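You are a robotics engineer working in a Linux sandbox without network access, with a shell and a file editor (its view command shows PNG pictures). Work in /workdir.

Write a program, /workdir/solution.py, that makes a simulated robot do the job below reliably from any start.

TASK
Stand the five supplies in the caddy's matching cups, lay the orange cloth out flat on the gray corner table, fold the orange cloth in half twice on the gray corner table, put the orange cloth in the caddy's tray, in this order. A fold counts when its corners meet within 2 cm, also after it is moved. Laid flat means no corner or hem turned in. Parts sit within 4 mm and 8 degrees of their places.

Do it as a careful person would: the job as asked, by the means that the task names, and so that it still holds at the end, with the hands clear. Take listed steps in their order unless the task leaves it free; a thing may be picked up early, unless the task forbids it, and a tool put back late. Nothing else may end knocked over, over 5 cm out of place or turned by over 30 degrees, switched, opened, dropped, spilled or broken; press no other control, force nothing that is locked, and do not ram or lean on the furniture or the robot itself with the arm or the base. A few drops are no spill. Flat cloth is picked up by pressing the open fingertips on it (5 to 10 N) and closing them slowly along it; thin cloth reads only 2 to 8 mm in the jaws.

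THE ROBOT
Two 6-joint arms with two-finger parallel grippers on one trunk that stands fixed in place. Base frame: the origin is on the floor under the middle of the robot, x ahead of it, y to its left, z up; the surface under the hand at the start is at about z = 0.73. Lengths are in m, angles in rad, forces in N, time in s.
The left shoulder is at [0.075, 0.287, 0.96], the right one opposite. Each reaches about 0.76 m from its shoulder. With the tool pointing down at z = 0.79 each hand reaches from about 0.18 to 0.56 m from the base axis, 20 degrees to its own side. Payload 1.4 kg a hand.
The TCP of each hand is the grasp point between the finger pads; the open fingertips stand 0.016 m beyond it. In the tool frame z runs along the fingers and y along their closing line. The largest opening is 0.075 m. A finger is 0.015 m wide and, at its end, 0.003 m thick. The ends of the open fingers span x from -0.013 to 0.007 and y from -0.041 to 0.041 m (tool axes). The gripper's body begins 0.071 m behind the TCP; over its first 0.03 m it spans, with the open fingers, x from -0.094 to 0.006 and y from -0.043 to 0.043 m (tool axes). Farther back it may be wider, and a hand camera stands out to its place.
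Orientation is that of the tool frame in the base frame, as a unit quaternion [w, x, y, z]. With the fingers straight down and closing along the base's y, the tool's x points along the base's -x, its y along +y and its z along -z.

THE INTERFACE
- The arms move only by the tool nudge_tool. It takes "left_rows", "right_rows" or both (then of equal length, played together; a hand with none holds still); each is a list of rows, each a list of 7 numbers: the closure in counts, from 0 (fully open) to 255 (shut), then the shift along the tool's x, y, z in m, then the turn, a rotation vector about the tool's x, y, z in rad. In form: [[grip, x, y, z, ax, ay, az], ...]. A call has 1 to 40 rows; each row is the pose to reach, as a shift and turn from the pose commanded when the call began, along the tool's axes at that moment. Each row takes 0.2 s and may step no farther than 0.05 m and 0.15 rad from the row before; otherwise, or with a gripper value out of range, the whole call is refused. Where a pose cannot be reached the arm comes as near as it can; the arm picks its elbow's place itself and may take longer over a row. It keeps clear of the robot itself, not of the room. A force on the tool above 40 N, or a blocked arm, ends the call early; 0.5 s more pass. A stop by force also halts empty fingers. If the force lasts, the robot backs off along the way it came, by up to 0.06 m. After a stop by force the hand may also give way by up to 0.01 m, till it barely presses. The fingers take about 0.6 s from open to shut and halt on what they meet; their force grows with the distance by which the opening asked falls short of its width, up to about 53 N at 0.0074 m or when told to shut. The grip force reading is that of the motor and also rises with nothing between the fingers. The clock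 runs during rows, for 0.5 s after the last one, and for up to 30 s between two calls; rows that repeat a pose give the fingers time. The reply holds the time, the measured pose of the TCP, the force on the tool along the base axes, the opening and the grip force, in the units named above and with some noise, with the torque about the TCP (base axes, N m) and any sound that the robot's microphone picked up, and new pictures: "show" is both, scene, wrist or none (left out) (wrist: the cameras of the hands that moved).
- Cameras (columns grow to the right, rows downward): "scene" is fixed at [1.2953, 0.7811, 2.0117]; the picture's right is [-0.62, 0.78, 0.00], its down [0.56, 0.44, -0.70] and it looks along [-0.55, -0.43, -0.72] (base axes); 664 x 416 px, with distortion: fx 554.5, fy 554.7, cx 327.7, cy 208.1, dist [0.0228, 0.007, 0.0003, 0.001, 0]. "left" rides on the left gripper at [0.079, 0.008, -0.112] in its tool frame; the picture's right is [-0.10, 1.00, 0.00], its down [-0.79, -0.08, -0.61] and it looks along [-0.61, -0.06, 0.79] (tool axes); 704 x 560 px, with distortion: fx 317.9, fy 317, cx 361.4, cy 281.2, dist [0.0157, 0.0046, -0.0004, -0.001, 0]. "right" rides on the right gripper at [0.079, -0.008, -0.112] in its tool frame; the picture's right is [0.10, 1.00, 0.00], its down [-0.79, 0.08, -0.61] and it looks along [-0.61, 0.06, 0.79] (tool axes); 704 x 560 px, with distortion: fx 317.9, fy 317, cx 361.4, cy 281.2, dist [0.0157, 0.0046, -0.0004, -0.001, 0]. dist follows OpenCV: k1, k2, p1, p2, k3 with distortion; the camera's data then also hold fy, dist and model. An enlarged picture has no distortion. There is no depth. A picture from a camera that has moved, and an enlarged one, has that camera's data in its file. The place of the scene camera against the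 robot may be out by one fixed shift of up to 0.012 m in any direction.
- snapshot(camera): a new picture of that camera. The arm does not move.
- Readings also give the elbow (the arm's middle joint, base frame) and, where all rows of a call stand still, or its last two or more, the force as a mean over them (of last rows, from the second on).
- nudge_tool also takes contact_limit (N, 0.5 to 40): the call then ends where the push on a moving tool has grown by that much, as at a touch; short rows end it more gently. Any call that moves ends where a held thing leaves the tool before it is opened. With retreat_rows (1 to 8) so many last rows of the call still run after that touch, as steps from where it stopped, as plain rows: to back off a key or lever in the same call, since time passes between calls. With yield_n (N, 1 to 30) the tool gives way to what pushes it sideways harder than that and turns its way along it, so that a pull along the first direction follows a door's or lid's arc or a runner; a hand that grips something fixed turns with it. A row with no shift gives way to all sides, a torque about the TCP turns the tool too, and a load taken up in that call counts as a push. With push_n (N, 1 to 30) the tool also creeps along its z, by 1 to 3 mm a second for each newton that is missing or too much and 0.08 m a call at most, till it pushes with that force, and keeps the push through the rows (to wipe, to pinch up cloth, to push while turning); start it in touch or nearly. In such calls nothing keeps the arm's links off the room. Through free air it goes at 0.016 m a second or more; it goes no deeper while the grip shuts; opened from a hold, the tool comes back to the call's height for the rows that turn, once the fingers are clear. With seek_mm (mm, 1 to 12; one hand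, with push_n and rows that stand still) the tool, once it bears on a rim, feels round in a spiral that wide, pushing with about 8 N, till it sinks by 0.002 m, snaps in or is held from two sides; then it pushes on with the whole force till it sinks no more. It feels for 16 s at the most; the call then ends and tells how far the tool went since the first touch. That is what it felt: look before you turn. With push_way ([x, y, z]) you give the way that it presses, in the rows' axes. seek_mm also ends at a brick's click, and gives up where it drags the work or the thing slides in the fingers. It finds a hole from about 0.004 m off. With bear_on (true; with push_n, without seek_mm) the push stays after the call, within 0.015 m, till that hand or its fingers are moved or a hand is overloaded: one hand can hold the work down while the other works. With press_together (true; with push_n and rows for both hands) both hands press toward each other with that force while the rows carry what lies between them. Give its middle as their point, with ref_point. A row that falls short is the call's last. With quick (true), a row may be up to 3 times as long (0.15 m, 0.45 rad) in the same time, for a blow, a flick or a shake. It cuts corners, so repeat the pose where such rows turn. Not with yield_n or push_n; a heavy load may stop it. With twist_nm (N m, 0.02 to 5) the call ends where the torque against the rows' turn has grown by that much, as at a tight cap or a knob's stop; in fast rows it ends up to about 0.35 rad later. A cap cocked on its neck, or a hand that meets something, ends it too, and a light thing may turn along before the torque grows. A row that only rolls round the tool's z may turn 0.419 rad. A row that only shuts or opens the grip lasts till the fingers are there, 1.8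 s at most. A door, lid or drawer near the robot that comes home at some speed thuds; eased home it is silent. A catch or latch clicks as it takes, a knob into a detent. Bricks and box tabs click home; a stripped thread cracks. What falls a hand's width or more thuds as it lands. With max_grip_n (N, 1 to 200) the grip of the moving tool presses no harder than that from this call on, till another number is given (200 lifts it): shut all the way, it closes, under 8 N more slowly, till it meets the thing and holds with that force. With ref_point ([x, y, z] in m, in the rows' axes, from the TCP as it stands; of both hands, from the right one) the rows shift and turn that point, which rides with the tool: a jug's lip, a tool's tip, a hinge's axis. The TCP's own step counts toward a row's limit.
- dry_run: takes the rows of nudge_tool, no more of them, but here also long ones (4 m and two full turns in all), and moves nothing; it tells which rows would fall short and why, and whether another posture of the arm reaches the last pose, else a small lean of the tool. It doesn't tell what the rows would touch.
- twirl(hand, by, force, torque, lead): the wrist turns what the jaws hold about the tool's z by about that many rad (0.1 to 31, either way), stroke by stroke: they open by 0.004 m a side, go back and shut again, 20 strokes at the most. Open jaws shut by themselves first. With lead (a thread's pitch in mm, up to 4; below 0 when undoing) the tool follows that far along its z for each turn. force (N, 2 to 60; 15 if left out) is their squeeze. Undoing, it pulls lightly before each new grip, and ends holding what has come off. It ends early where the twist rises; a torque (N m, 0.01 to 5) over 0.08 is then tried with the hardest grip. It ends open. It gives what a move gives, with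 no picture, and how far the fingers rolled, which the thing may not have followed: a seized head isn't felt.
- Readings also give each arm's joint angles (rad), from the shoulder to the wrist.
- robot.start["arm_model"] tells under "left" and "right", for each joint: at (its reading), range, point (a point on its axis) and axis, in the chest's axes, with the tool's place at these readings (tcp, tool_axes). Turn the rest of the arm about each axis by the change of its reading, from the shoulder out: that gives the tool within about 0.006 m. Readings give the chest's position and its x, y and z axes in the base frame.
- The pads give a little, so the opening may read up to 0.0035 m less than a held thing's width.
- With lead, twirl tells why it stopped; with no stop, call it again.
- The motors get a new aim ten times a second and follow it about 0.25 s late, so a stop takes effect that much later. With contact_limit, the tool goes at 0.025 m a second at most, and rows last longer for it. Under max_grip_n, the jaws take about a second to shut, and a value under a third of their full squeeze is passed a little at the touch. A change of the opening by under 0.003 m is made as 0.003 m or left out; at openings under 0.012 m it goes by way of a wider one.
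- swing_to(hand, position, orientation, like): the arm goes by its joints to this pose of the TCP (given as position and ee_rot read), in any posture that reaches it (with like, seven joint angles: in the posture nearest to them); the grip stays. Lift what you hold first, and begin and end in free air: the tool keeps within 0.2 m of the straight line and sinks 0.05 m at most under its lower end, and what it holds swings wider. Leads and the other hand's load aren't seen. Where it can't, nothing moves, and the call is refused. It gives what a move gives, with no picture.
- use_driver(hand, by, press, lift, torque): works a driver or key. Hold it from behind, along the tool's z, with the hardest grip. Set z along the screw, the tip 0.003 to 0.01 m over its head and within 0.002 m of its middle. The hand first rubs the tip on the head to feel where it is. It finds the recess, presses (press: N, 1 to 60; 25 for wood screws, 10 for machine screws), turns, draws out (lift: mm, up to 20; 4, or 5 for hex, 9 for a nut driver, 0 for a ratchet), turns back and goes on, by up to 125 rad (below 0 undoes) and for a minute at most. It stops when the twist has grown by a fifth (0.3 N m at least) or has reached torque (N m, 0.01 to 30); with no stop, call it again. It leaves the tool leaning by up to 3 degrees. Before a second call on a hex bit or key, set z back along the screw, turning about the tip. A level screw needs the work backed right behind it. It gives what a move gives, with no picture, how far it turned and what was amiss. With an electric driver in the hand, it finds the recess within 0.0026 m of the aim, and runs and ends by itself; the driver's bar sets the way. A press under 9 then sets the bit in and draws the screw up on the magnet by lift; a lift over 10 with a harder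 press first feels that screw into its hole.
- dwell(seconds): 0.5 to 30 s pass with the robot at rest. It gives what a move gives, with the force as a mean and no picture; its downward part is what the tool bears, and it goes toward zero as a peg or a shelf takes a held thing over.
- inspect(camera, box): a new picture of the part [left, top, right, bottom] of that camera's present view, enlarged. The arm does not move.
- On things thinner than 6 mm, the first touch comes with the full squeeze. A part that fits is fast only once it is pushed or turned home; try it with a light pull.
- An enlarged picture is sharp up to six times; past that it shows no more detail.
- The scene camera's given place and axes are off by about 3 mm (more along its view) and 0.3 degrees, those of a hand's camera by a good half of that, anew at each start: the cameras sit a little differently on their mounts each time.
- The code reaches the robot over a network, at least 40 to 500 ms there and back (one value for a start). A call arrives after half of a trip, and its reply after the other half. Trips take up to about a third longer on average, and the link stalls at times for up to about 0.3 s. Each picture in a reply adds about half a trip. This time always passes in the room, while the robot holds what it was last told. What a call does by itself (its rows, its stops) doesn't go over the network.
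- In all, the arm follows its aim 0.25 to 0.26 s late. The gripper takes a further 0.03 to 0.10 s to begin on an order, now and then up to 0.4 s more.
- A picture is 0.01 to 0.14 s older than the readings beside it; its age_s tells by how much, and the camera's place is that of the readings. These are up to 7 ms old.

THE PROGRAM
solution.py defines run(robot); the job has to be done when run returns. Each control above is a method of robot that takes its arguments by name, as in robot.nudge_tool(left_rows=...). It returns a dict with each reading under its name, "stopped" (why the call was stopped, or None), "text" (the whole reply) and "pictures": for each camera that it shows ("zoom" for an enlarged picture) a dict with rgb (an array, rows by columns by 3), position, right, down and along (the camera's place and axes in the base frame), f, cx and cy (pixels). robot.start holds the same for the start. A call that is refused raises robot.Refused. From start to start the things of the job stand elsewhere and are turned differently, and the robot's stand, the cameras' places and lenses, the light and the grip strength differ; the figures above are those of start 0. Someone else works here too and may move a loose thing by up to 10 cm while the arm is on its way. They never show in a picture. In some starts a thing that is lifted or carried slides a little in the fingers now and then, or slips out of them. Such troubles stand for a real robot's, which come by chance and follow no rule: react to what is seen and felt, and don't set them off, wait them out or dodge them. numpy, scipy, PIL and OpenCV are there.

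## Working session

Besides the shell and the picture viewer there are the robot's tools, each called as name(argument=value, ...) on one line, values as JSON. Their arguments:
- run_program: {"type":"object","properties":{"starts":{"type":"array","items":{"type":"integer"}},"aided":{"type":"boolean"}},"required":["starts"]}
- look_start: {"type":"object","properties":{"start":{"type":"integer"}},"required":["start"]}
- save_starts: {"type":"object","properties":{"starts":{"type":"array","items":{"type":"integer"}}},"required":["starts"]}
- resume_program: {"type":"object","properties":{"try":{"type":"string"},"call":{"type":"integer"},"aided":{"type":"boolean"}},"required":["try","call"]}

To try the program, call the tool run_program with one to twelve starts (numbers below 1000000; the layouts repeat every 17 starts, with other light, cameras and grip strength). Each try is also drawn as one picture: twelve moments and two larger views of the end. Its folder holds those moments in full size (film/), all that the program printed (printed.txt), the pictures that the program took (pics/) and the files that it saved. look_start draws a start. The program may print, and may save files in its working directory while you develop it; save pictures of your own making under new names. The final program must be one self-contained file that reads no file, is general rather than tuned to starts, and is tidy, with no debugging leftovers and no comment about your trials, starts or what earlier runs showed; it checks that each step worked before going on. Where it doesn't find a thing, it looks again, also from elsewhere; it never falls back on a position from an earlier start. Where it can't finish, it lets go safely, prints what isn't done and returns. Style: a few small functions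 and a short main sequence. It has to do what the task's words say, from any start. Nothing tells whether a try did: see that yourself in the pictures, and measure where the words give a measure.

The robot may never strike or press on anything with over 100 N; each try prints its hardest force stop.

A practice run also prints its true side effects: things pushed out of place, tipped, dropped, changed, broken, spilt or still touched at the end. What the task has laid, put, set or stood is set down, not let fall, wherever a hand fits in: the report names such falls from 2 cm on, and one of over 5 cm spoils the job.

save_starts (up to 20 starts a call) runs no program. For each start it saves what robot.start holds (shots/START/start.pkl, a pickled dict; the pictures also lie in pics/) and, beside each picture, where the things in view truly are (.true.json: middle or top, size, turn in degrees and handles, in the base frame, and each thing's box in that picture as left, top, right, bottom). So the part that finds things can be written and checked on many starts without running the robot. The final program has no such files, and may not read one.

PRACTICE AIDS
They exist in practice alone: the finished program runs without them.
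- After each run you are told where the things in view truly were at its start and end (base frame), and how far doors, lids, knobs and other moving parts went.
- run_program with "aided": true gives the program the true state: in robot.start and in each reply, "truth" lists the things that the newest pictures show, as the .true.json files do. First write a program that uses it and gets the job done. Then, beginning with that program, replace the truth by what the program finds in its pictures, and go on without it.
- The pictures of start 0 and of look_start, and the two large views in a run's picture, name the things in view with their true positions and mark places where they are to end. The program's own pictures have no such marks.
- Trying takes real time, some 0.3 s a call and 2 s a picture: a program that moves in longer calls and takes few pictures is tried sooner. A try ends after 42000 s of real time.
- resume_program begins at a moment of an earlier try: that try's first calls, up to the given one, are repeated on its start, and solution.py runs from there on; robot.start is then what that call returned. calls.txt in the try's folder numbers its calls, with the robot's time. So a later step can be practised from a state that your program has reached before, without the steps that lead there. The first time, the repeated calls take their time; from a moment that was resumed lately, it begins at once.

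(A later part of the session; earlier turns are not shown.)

```bash
cd /workdir && cat src/g_fold.py src/h_main.py
```

```text
# ---------------------------------------------------------------- folding the cloth and putting it away

AHEAD, ASIDE = way(0), way(np.pi / 2)
TRAY, TRAY_SIZE = np.array([0, -.035, 0]), np.array([.206, .192])


def folding_place(rig):
    """Where the flat cloth lies for the first fold: well on the table and just clear of the caddy."""
    origin, axes = rig.caddy
    caddy_left = (origin + box((-PLATE[0], PLATE[0]), (-PLATE[1], PLATE[1]), [0]) @ axes.T)[:, 1].max()
    return np.array([.4, max(caddy_left + .195, .22), TABLE])


def move_together(jaws, stops, step):
    jaws[0].rig.move({jaw.arm: list(poses) for jaw, poses in zip(jaws, zip(*stops))}, step=step)


class FirstFold:
    """Both hands pinch up the ends of the middle line, let the halves hang, and trail them down toward the robot."""
    TILT, HANG, LENGTH = .3, .178, .143

    def __init__(self, rig):
        self.rig, self.jaws = rig, [Jaw(rig, arm, 1, 3) for arm in (rig.right, rig.left)]
        self.end = folding_place(rig) + [-.015, .005, 0]

    def __call__(self):
        bring(self.rig, folding_place(self.rig), -.15, .03)
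        park(self.rig, self.rig.left)
        self.take()
        self.lay()
        self.let_go()

    def take(self):
        """One hand pinches after the other, so that the second finds the pleat that the first has raised."""
        rig, cloth, room = self.rig, self.rig.cloth, Room(self.rig, .05)
        hems, aside, grips, hovers = cloth.corners[[[0, 1], [3, 2]]], np.cross(UP, cloth.ahead), [], []
        for jaw, hem, out in zip(self.jaws, hems, (-aside, aside)):
            over = lambda point, height: stance(room, jaw.arm, point, heading_of(aside), self.TILT, height, (0, .15, .45, 1.2))
            spot, jaw.arm.opening = hem.mean(0) - .018 * out, .04
            grips.append(over(spot, 0)[1])
            hovers.append([over(spot - .08 * grips[-1][:, 2], height) for height in (.19, .07)])
        move_together(self.jaws, zip(*hovers), .04)
        hems[1] += np.outer([.012, -.012], cloth.ahead)  # the first pinch draws these corners in
        for jaw, hem, out, axes, opening, force in zip(self.jaws, hems, (-aside, aside), grips, (.04, .046), (8, 6)):
            pinch(rig, jaw.arm, hem_middle(rig.look(jaw.arm), hem, out) - .018 * out, axes, opening, force)
        self.swings = [np.arcsin(-axes[2, 0]) for axes in grips]

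    def lay(self):
        right, left = (fingertip(jaw.arm.pose) for jaw in self.jaws)
        middle, yaw, half = (right + left) / 2, heading_of(left - right) - np.pi / 2, norm((left - right)[:2]) / 2 - .0005
        start = self.end + (self.LENGTH + .035) * AHEAD

        def poses(point, height, heading, slope):
            return [jaw.pose(point + sign * half * way(heading + np.pi / 2), height, heading, slope, swing)
                    for jaw, sign, swing in zip(self.jaws, (-1, 1), self.swings)]

        lifting = [poses(middle, .09, yaw, 1.48)]
        lifting += [poses(middle + t * (start - middle), self.HANG, (1 - t) * yaw, 1.31 - .35 * t) for t in (0, .33, .67, 1, 1)]
        laying = [poses(self.end + t * self.LENGTH * AHEAD, .01 + t * (self.LENGTH - .024), 0, .7 + .26 * t) for t in (1, .57, .14, 0)]
        move_together(self.jaws, lifting, .025)
        move_together(self.jaws, laying, .015)
        self.rig.settle({jaw.arm: pose for jaw, pose in zip(self.jaws, poses(self.end, .004, 0, .7))}, .004, 1)

    def let_go(self):
        rig, tips = self.rig, [jaw.tip for jaw in self.jaws]
        rig.play({jaw.arm: jaw.track(.024, 3) for jaw in self.jaws}, .024)
        rig.move({jaw.arm: [jaw.arm.leaned(jaw.at(tip - .025 * AHEAD, tip[2] - TABLE + .0075, jaw.arm.pose[1]))]
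                  for jaw, tip in zip(self.jaws, tips)}, step=.005)
        rig.move({arm: [arm.leaned((arm.pose[0] + up * UP, turn(pitch * ASIDE) @ arm.pose[1])) for up, pitch in ((.02, 0), (.11, .3))]
                  for arm in rig.arms}, step=.03)
        park(rig, *rig.arms)


class SecondFold:
    """The strip is laid lengthwise with its folded edge on the right. The right hand lifts its near end by that edge,
    the left one slips a finger under the end and clamps it by the hems, and both turn it over onto the far end."""
    PLACE, INSET, DEPTH, OVERHANG = np.array([.535, .29, TABLE]), .04, .027, .022
    SWING, PITCH, LANE = .38, 1.69, .3
    LANDING = np.array([.01, 0, 0])  # how much farther than its length the clamped corner falls from the fingertip

    def __init__(self, rig):
        self.rig, self.jaws = rig, [Jaw(rig, rig.right, 1), Jaw(rig, rig.left, -1)]
        self.right, self.left = self.jaws

    def __call__(self):
        self.line_up()
        strip = self.rig.cloth
        self.yaw = heading_of(strip.ahead)
        scoop(self.right, strip.corners[0] + self.INSET * strip.ahead, self.yaw + np.pi / 2, .03, .11)
        self.clamp()
        self.turn_over()
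        self.let_go()

    def line_up(self):
        """Turns the strip by pulling its left end toward the robot, which keeps the layers together, then shifts it."""
        strip = self.rig.cloth
        if strip.size[0] < strip.size[1]:
            radius = .079 * way(strip.yaw + np.pi / 2)
            slide(self.rig, strip.middle - radius + turn((1.5 - strip.yaw) * UP) @ radius, 1.5)
        bring(self.rig, self.PLACE, -.12, (.02, .025))
        if not self.rig.cloth.folded(1) or self.rig.cloth.size[0] < self.rig.cloth.size[1]:
            raise Failed('the strip did not turn')
        park(self.rig, self.rig.left)

    def clamp(self):
        rig, right, left, ahead, aside = self.rig, self.right, self.left, way(self.yaw), way(self.yaw + np.pi / 2)
        lifted = right.at(right.tip - .008 * aside, .04, rig.right.pose[1])
        right.move([lifted], .01)
        rig.settle({rig.right: lifted}, .003, 2)
        rig.left.opening, held = .06, right.tip
        left.move([left.pose(held - .06 * ahead + .1 * aside, .1, self.yaw, 1.22, .7),
                   left.pose(held - .065 * ahead + .06 * aside, .04, self.yaw, .84, .7)], .04)
        corner = corner_in(rig.look(rig.left), held - .03 * ahead + .125 * aside, aside - ahead)
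        if corner is None:
            raise Failed('the near corner was not seen')
        self.yaw = heading_of(corner - held) - np.pi / 2 - np.arcsin(self.INSET / norm((corner - held)[:2]))
        ahead, aside = way(self.yaw), way(self.yaw + np.pi / 2)
        gate = held - self.INSET * ahead + .028 * aside
        under = lambda point, swing, height=.01: left.pose(point, height, self.yaw, .7, swing)
        left.move([under(gate - .015 * ahead, .73, .022)], .015)
        rig.settle({rig.left: under(gate - .015 * ahead, .73)})
        left.move([under(gate + (self.DEPTH - .004) * ahead, .73)], .006)
        for overhang, swing in (.055, .5), (self.OVERHANG, self.SWING):
            seen = corner_in(rig.look(rig.left), corner, aside - ahead)
            corner = corner if seen is None else seen
            pose = under(corner + self.DEPTH * ahead - overhang * aside, swing)
            left.move([pose], .008)
        rig.settle({rig.left: pose}, .004, 1)
        self.flap = np.array([(left.tip - corner) @ ahead, (corner - left.tip) @ aside, 0])
        left.shut(.012)
        self.span = (right.tip - left.tip) @ turn(self.yaw * UP)

    def poses(self, point, height, pitch, roll, slope, yaw=0., floor=.022):
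        """Both hands' poses with the left fingertip over the point and the end of the strip rolled over so far."""
        offset = self.span[0] * (np.cos(roll) * way(yaw) - np.sin(roll) * UP) - (norm(self.span[1:]) - .002) * way(yaw + np.pi / 2)
        return (self.right.pose(point + offset, max(height + offset[2], floor), 1.4, slope, roll=roll),
                self.left.pose(point, height, yaw, pitch, self.SWING))

    def aim(self):
        """Where the left fingertip belongs, by the far corner as it now lies."""
        seen = corner_in(self.rig.look(self.rig.left), self.far, AHEAD + ASIDE)
        self.far = self.far if seen is None else seen
        return self.far - self.flap - self.LANDING

    def turn_over(self):
        """Draws the strip toward the robot, which straightens it and brings its far end in reach, then folds it over."""
        lane = lambda x: np.array([x, self.LANE, TABLE])
        drawn = self.poses(lane(.26), .085, 1.43, 1.05, .44)
        move_together(self.jaws, [self.poses(self.left.tip - .02 * AHEAD, .06, .96, .44, .58, self.yaw),
                                  self.poses(lane(.31), .08, 1.22, .79, .49), drawn, drawn,
                                  self.poses(lane(.325), .1, 1.57, 1.66, .44)], .02)
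        self.far = lane(.5) + self.flap[1] * ASIDE
        end = self.aim()
        move_together(self.jaws, [self.poses(end - .07 * AHEAD, .085, self.PITCH, 2.36, .56),
                                  self.poses(end - .03 * AHEAD, .05, self.PITCH, 2.88, .73)], .015)
        down = self.poses(self.aim(), .026, self.PITCH, np.pi, .84, floor=.035)
        move_together(self.jaws, [down], .01)
        self.rig.settle({jaw.arm: pose for jaw, pose in zip(self.jaws, down)}, .004, 2)

    def let_go(self):
        """The right hand slips out first; the left one then sets its corner on the far one and lets it fall forward."""
        rig, right, left = self.rig, self.rig.right, self.rig.left
        Jaw(rig, right, -1).open(.022, 3)
        rig.move({right: [(right.pose[0] - .04 * right.pose[1][:, 2], right.pose[1])]}, step=.007)
        rig.move({right: [right.leaned(raised(right.pose, .1))]}, step=.04)
        for _ in range(2):
            rig.settle({left: self.left.pose(self.aim(), .016, 0, self.PITCH, self.SWING)}, .003, 2)
        self.left.open(.06, 6)
        self.left.move([raised(left.pose, .03), left.leaned(raised(left.pose, .1))], .02)
        park(rig, *rig.arms)


class Stowing:
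    """The right hand clamps the packet deep by its right edge and trails it low over the tray's left wall."""
    DEPTH, HEIGHT = .042, .05

    def __init__(self, rig):
        self.rig, self.jaw = rig, Jaw(rig, rig.right, -1)

    def __call__(self):
        self.line_up()
        packet = self.rig.cloth
        heading, aside = heading_of(packet.ahead) + np.pi / 2, np.cross(UP, packet.ahead)
        across = packet.points[abs((packet.points - packet.middle) @ packet.ahead) < .02] @ aside
        half = packet.middle @ aside - across.min()
        scoop(self.jaw, packet.middle - .009 * packet.ahead - half * aside, heading, self.DEPTH, .125)
        park(self.rig, self.rig.left)
        self.carry(heading, half)
        self.let_go()

    def line_up(self):
        """Shifts the packet to the left if the right hand has no room between it and the supplies."""
        rig, packet, room = self.rig, self.rig.cloth, Room(self.rig, .055)
        rig.right.opening = .05
        for shift in np.arange(0, .16, .03):
            with contextlib.suppress(Failed):
                nose = packet.middle - .1 * np.cross(UP, packet.ahead) + shift * ASIDE
                pose = self.jaw.pose(nose, 0, heading_of(packet.ahead) + np.pi / 2, .68)
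                if room.gap(raised(pose, .02)) > .004 and pose[1][2, 2] > -.72:
                    break
        bring(rig, packet.middle + shift * ASIDE, packet.yaw, .02)
        park(rig, rig.left)

    def carry(self, heading, half):
        jaw, (origin, axes), start = self.jaw, self.rig.caddy, self.jaw.tip
        self.back = -axes[:, 0]
        end, final = origin + axes @ (TRAY + [half - self.DEPTH + .012, -.009, 0]), heading_of(self.back)
        at = lambda back, height, slope=.61: jaw.pose(end + back * self.back, height, final, slope)
        halfway = jaw.pose((start + end + .19 * self.back) / 2, self.HEIGHT, (heading + final) / 2, .61)
        paths = [jaw.pose(start, self.HEIGHT, heading, .61)], [halfway, at(.19, self.HEIGHT)], [at(.09, self.HEIGHT)], [at(.03, .035), at(0, .014, .79)]
        for path, step in zip(paths, (.012, .02, .015, .012)):
            jaw.move(path, step)
            self.rig.settle({jaw.arm: path[-1]}, .005, 1)

    def let_go(self):
        jaw, tip, axes = self.jaw, self.jaw.tip, self.jaw.arm.pose[1]
        out = lambda back, up: jaw.at(tip - back * self.back, tip[2] - TABLE + up, axes)
        jaw.open(.04, 4)
        jaw.move([out(.025, .006), out(.045, .018)], .006)
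        jaw.move([out(.05, .04), jaw.arm.leaned(out(.05, .15))], .02)


def lay_flat(rig):
    """Draws the cloth wholly onto the table."""
    see_cloth(rig, (.5, .33))
    slide(rig, folding_place(rig), -.15)
    if not rig.cloth.folded(0):
        raise Failed('the cloth does not lie flat')


def fold(rig, how, times):
    """Makes one fold, and tries again as long as the cloth has kept its shape."""
    for _ in range(3):
        try:
            how(rig)()
        except Failed:
            set_free(rig)
        if see_cloth(rig, rig.cloth.middle).folded(times):
            return
        if not rig.cloth.folded(times - 1):
            break
    raise Failed('the fold did not come out right')


def fold_once(rig):
    fold(rig, FirstFold, 1)


def fold_again(rig):
    fold(rig, SecondFold, 2)


def put_in_tray(rig):
    for _ in range(3):
        view_caddy(rig)
        try:
            Stowing(rig)()
        except Failed:
            set_free(rig)
        packet, (origin, axes) = Outline(view_caddy(rig), TABLE + FLOOR + .01), rig.caddy
        if packet.found and (abs((packet.middle - origin) @ axes - TRAY)[:2] < (TRAY_SIZE - SIDE / 2) / 2 + .01).all():
            return
        park(rig, rig.right)
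        if not see_cloth(rig, rig.cloth.middle).folded(2):
            break
    raise Failed('the cloth does not lie in the tray')


# ---------------------------------------------------------------- the job

def find_caddy(rig):
    rig.set_fingers(rig.arms, 0)
    park(rig, *rig.arms)
    for arm in rig.arms:
        calibrate(rig, arm)
        park(rig, arm)


def run(robot):
    rig = Rig(robot)
    steps = [find_caddy, stand_supplies, lay_flat, fold_once, fold_again, put_in_tray]
    try:
        while steps:
            steps[0](rig)
            steps.pop(0)
        park(rig, *rig.arms)
    except (Failed, robot.Refused) as trouble:
        print('Stopped:', trouble)
        with contextlib.suppress(robot.Refused):
            set_free(rig)
    undone = [f'stand the {s.name} in its cup' for s in rig.supplies if not s.done] + [step.__name__.replace('_', ' ') for step in steps]
    print('Not done: ' + ', '.join(undone) if undone else 'Done.')
```

```bash
cd /workdir && cat dev/dbg.py dev/sup.py dev/log2.py dev/exp26.py
```

```text
# ---- dev helpers
import os,pickle,time
np.set_printoptions(suppress=True,precision=3,linewidth=200)
START=int(os.getcwd().split('start')[-1]) if 'start' in os.getcwd() else 0
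DBG=dict(n=0)
def tr(r,name): return next((t for t in r.get('truth',[]) if t['name']==name),None)
def zoom(rig,c,rad,name):
    robot=rig.robot
    if 's' not in DBG: DBG['s']=robot.start['pictures']['scene'] if 'scene' in robot.start.get('pictures',{}) else robot.snapshot(camera='scene')['pictures']['scene']
    p=DBG['s']; d=np.array(c)-p['position']; z=d@p['along']; u=np.array([p['f']*(d@p['right'])/z+p['cx'],p['f']*(d@p['down'])/z+p['cy']]); w=rad*p['f']/z
    H,W=p['rgb'].shape[:2]; u=np.clip(u,[w*1.3,w*.82],[W-1-w*1.3,H-1-w*.82])
    r=robot.inspect(camera='scene',box=[int(b) for b in(u[0]-w*1.3,u[1]-w*.82,u[0]+w*1.3,u[1]+w*.82)])
    DBG['n']+=1; cv2.imwrite('z%02d_%s.jpg'%(DBG['n'],name),r['pictures']['zoom']['rgb'][...,::-1]); return r
def keep(view,name):
    DBG['n']+=1; cv2.imwrite('z%02d_%s.jpg'%(DBG['n'],name),view.rgb[...,::-1])
def gaps(r):
    t=tr(r,'orange cloth')
    if not t: return None
    C=np.array(t['own_corners']); return [int(1e3*norm(C[i]-C[j])) for i,j in((0,1),(2,3),(1,2),(0,3),(0,2),(1,3))]
_call=Rig.play
def _logged(self,tracks,opening=None,**k):
    r=_call(self,tracks,opening,**k); k.update({a.side+'_rows':t for a,t in tracks.items()}); DBG['c']=DBG.get('c',0)+1; DBG['r']=r
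    opts={a:(len(b) if a.endswith('rows') else np.round(b,2).tolist() if isinstance(b,list) else b) for a,b in k.items()}
    extra={a:b for a,b in r.items() if not a.startswith(('left','right','chest','stopped in')) and a not in('t','text','truth','pictures','stopped')}
    with open('trace.txt','a') as f:
        print(DBG['c'],r['t'],opts,*[f"| {a.side[0]} {a.pose[0]} q{a.q.round(2)} w{a.width} F{r[a.side+'_wrist_force']}" for a in self.arms if a.side+'_rows' in k],[l for l in r['text'].split('\n') if not l.startswith(('left_','right_','chest','t:','truth')) and 'png' not in l and 'joints allow' not in l and l] or '',file=f)
    #with open('texts.txt','a') as f: print(DBG['c'],[l for l in r['text'].split('\n') if not l.startswith(('left_','right_','chest','t:','truth'))],'\n',file=f)
    if r['t']>DBG.get('cap',400): raise TimeUp()
    return r
class TimeUp(Exception): pass
Rig.play=_logged
def dump(view,tag,**k):
    d={a:b for a,b in view.__dict__.items() if a not in('maps','free','whole','rgb','arm')}
    with open('views.pkl','ab') as f: pickle.dump(dict(tag=tag,t=DBG['r']['t'],view=d|dict(arm=view.arm.__dict__),jpg=cv2.imencode('.jpg',view.rgb,[cv2.IMWRITE_JPEG_QUALITY,95])[1],whole=cv2.imencode('.png',view.whole)[1],truth=DBG['r'].get('truth'),**k),f)
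NAMES=dict(white='alcohol bottle',purple='glue stick',yellow='grease jar',red='needle tube',blue='oil bottle')
mm=lambda v:np.round(np.array(v)*1e3).astype(int).tolist()
m1=lambda v:np.round(np.array(v)*1e3,1).tolist()
def log(*a):
    with open('log.txt','a') as f: print('%.0f'%DBG['r']['t'],*[str(x).replace(', ',',') for x in a],file=f)
def wrap(name,show,owner=None):
    f=getattr(owner,name) if owner else globals()[name]
    def g(*a,**k):
        r=f(*a,**k); log(name,show(r,*a,**k)); return r
    setattr(owner,name,g) if owner else globals().__setitem__(name,g)
_look=Rig.look
def _l(self,arm):
    v=_look(self,arm); DBG['v']=v; DBG.setdefault('T',{}).update({t['name']:t for t in DBG['r'].get('truth') or []})
    dump(v,'look',state=self.state.copy(),cov=self.cov.copy(),done=[s.done for s in self.supplies],arms=[dict(a.__dict__) for a in self.arms]); return v
Rig.look=_l
_allows=Rig.allows
def _a(self,paths):
    rows={arm.side+'_rows':arm.rows(arm.readings_for(poses)) for arm,poses in paths.items()}
    try: t=self.robot.dry_run(**rows)['text']
    except self.robot.Refused as e: t='fall short refused '+str(e)
    if 'fall short' in t:
        with open('dry.txt','a') as f: print(DBG['r']['t'],[(a.side,len(p),p[-1][0]) for a,p in paths.items()],t[:130].replace('\n',' '),file=f)
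    return 'fall short' not in t
Rig.allows=_a

def _reg(r,rig,s,held0,**k):
    held,c=r; place=in_room(twisted(rig.right.pose,c),held); t=DBG['T'].get(s.name); k=DBG['T'].get('green caddy'); o=''
    if t and k:
        C=(level(k['centre'],TABLE),turn(np.radians(k['yaw'])*UP)); o=f"err{mm(place[:3]-s.in_cup(rig.caddy)[:3]-(t['centre']-s.in_cup(C)[:3]))} tilt {np.degrees(np.arccos(place[5])):.0f}/{t['tilt']}"
    return f"{s.colour} held{mm(held[:3])} {np.degrees(np.arctan2(-held[3],-held[5])):.0f} corr{mm(c[:3])} off{mm(place[:3]-s.half*place[3:]-s.in_cup(rig.caddy)[:3]+s.half*UP)} m{DBG['m']} {o}"
_fit=Supply.fit
def _f(self,*a): r=_fit(self,*a); DBG['m']=r[1].round(1).tolist(); return r
Supply.fit=_f
_steer=Landing.steer
def _s(self,*shifts): _steer(self,*shifts); DBG.setdefault('st',[]).append(('W' if len(shifts[0])==2 else '')+','.join(map(str,mm(self.off)))+'/%.0f'%self.arm.push)
Landing.steer=_s
wrap('aim',lambda r,l,h:(len(DBG.get('st',[])),DBG.pop('st',[0])[-1:]),Landing); wrap('enter',lambda r,l:(bool(r),' '.join(DBG.pop('st',[]))),Landing); wrap('rest',lambda r,l:' '.join(DBG.pop('st',[])),Landing)
wrap('regard',_reg); wrap('take',lambda r,rig,s,g,o:(s.colour,r is not None and mm(r[:3]),rig.right.width)); wrap('put',lambda r,rig,s,h,g,*a:(s.colour,g,bool(s.done)))
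wrap('survey',lambda r,rig,*a:[(s.colour,s.place is not None and int(s.place[5]>.9)) for s in rig.supplies if not s.done]); wrap('check_cups',lambda r,rig:[bool(s.done) for s in rig.supplies])
def begin(robot):
    rig=Rig(robot); rig.set_fingers(rig.arms,0); park(rig,*rig.arms)
    for arm in rig.arms: calibrate(rig,arm); park(rig,arm)
    return rig
def run_supplies(robot):
    rig=begin(robot)
    try: stand_supplies(rig)
    except Failed as e: print(e)
    park(rig,rig.right)

def corners(rig,name,c,rad=.15):
    t=tr(zoom(rig,c,rad,name),'orange cloth'); DBG['C']=np.array(t['own_corners']) if t else DBG.get('C',np.zeros((4,3))); DBG['top']=t and mm(t['top_z']-TABLE); return DBG['C']
def truth():
    t=tr(DBG['r'],'orange cloth'); return np.array(t['own_corners']) if t else None
def spread(C): return '=%d/%d'%tuple(1e3*max(norm((a-b)[:n]) for a in C for b in C) for n in(3,2))
def show(rig,name,c,rad=.125):
    C=corners(rig,name,c,rad); m=level(C.mean(0),TABLE); log(name,spread(C),[mm(C[i]-m) for i in(3,0,1,2)],'top',DBG['top']); return C
def around(owner,name,before=None,after=None):
    f=getattr(owner,name) if owner else globals()[name]
    def g(*a,**k):
        before and before(*a,**k)
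        try: r=f(*a,**k)
        except Failed as e:
            if DBG.get('e') is not e: log('FAILED in',name,e)
            DBG['e']=e; raise
        after and after(r,*a,**k); return r
    g.__name__=name; setattr(owner,name,g) if owner else globals().__setitem__(name,g)
def _seen(c,rig,p):
    C=truth(); o=''
    if C is not None: o=spread(C) if c.size.max()<.22 else [mm((C[i]-C[j])[:2]) for i,j in((1,2),(0,3))] if c.size.min()<.22 else ''
    log('see',mm(c.size),'a%.0f'%(c.area*1e3),mm(c.middle[:2]),'%.0f'%np.degrees(c.yaw),[n for n in(0,1,2) if c.folded(n)],o)
around(None,'see_cloth',after=_seen)
_mv=Rig.move
def _m(s,paths,*a,**k):
    st=_mv(s,paths,*a,**k)
    if st: log('MOVE',''.join(a.side[0] for a in paths),st[:80])
    return st
Rig.move=_m
_jp=Jaw.pose
def _p(s,point,height,heading,slope,swing=0.,roll=0.):
    r=_jp(s,point,height,heading,slope,swing,roll); want=turn(heading*UP)@turn([0,slope,0])@turn(s.side*swing*UP)@[[0,0,1],[-s.side,0,0],[0,-s.side,0]]@turn(roll*UP); d=norm(turn_of(want.T@r[1]))
    if d>.02: DBG.setdefault('alt',[]).append(s.arm.side[0]+'%.0f'%np.degrees(d))
    return r
Jaw.pose=_p
alt=lambda:' '.join(DBG.pop('alt',[]))
W=lambda rig:m1([a.width for a in (rig.right,rig.left)])
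def near_pair(C,p): return C[np.argsort(norm(C-p))[:2]]
around(None,'slide'); around(None,'pinch'); around(FirstFold,'take',after=lambda r,s:log(' took',W(s.rig),mm(s.swings)))
around(FirstFold,'lay',after=lambda r,s:log(' laid',W(s.rig),alt()))
def _s0(jaw,nose,heading,*a): DBG['scoop']=nose,turn((heading-np.pi/2)*UP); DBG['C0']=corners(jaw.rig,'scoop0',nose+[0,.06,0],.15)
def _s1(r,jaw,nose,heading,*a):
    R=DBG['scoop'][1]; C=corners(jaw.rig,'scoop',nose+[0,.03,0],.1); log(' scoop',W(jaw.rig)[0],'tip',mm((jaw.tip-level(nose,TABLE))@R),'moved',[mm((c-b)@R)[:2] for c,b in zip(C,DBG['C0'])],alt())
around(None,'scoop',_s0,_s1)
def _shut0(s,rise):
    if s.arm.side=='left':
        s.rig.look(s.arm); s.rig.look(s.rig.right); C=corners(s.rig,'traced',s.tip,.1); log(' traced tip',mm(s.tip-[0,0,TABLE]),round(s.arm.push),'A',[mm(a-s.tip) for a in near_pair(C,s.tip)])
    else: s.rig.look(s.arm); s.rig.look(s.rig.left)
around(Jaw,'shut',_shut0)
def _clamp(r,s):
    s.rig.look(s.rig.left); C=corners(s.rig,'clamped',s.left.tip,.1); log(' clamped',W(s.rig),'yaw %.0f'%np.degrees(s.yaw),'flap',mm(s.flap[:2]),'span',mm(s.span),'A',[mm((a-s.left.tip)@turn(s.yaw*UP)) for a in near_pair(C,s.left.tip)],alt())
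around(SecondFold,'clamp',after=_clamp); around(SecondFold,'line_up')
_ci=corner_in
def corner_in(view,near,outward):
    r=_ci(view,near,outward); C=truth()
    if C is not None:
        P=near_pair(C,near if r is None else r); t=P[np.argmax(P@outward)]; DBG.setdefault('ci',[]).append(None if r is None else mm((r-t)[:2]))
    return r
def _aim(r,s):
    C=truth(); C=DBG['C'] if C is None else C; tip=s.left.tip; o=np.argsort(C[:,2])
    log('  aim far',mm(s.far[:2]),'go',mm((r-tip)[:2]),'h',mm(tip[2]-TABLE),'T',[mm(t-tip) for t in C[o[2:]]],'ci',DBG.pop('ci',''),W(s.rig),alt())
around(SecondFold,'aim',after=_aim)
def _down(s): s.rig.look(s.rig.right); corners(s.rig,'down',s.far-[.05,.05,0],.11)
around(SecondFold,'let_go',_down,lambda r,s:show(s.rig,'fold2',s.far-[.07,.07,0])); around(SecondFold,'turn_over')
def _open0(s,opening,rows):
    if s.arm.side=='left':
        C=corners(s.rig,'opening',s.tip,.1); o=np.argsort(C[:,2]); DBG['tip']=s.tip; log('  opening h',mm(s.tip[2]-TABLE),'B',[mm((b-s.tip)[:2]) for b in C[o[:2]]],'T',[mm(t-s.tip) for t in C[o[2:]]])
def _open1(r,s,opening,rows):
    s.rig.look(s.arm)
    if s.arm.side=='left': C=corners(s.rig,'opened',s.tip,.1); log('  opened',[mm(C[i]-level(DBG['tip'],TABLE)) for i in(3,0,1,2)])
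around(Jaw,'open',_open0,_open1)
around(Stowing,'line_up')
def _carry(r,s,*a): s.rig.look(s.rig.right); show(s.rig,' in',s.jaw.tip); log('  ',W(s.rig)[0],alt())
around(Stowing,'carry',after=_carry)
def _tray(r,s):
    o,a=s.rig.caddy; C=show(s.rig,'tray',o+a@TRAY); log(' K',mm((C.mean(0)-o)@a-TRAY))
around(Stowing,'let_go',after=_tray)
for _n in 'lay_flat','fold_once','fold_again','put_in_tray': around(None,_n,after=lambda r,rig,n=_n:log('OK',n))
around(None,'set_free',lambda rig:log('SET FREE',W(rig)))
def skip_supplies(rig):
    for s in rig.supplies: s.done=True
def resumed(robot):
    import base64
    d=pickle.loads(base64.b64decode(STATE)); r=robot.start; DBG['r']=r; robot.start=dict(r,arm_model=d['arm_model']); robot.start.pop('pictures',None)
    rig=Rig(robot); rig.state[:]=d['state']; rig.cov=d['cov']; skip_supplies(rig)
    for a in rig.arms: a.opening=a.width
    return rig
_run=run
def run(robot):
    try: _run(robot)
    except TimeUp: print('time up')
stand_supplies=skip_supplies; DBG['cap']=620
```

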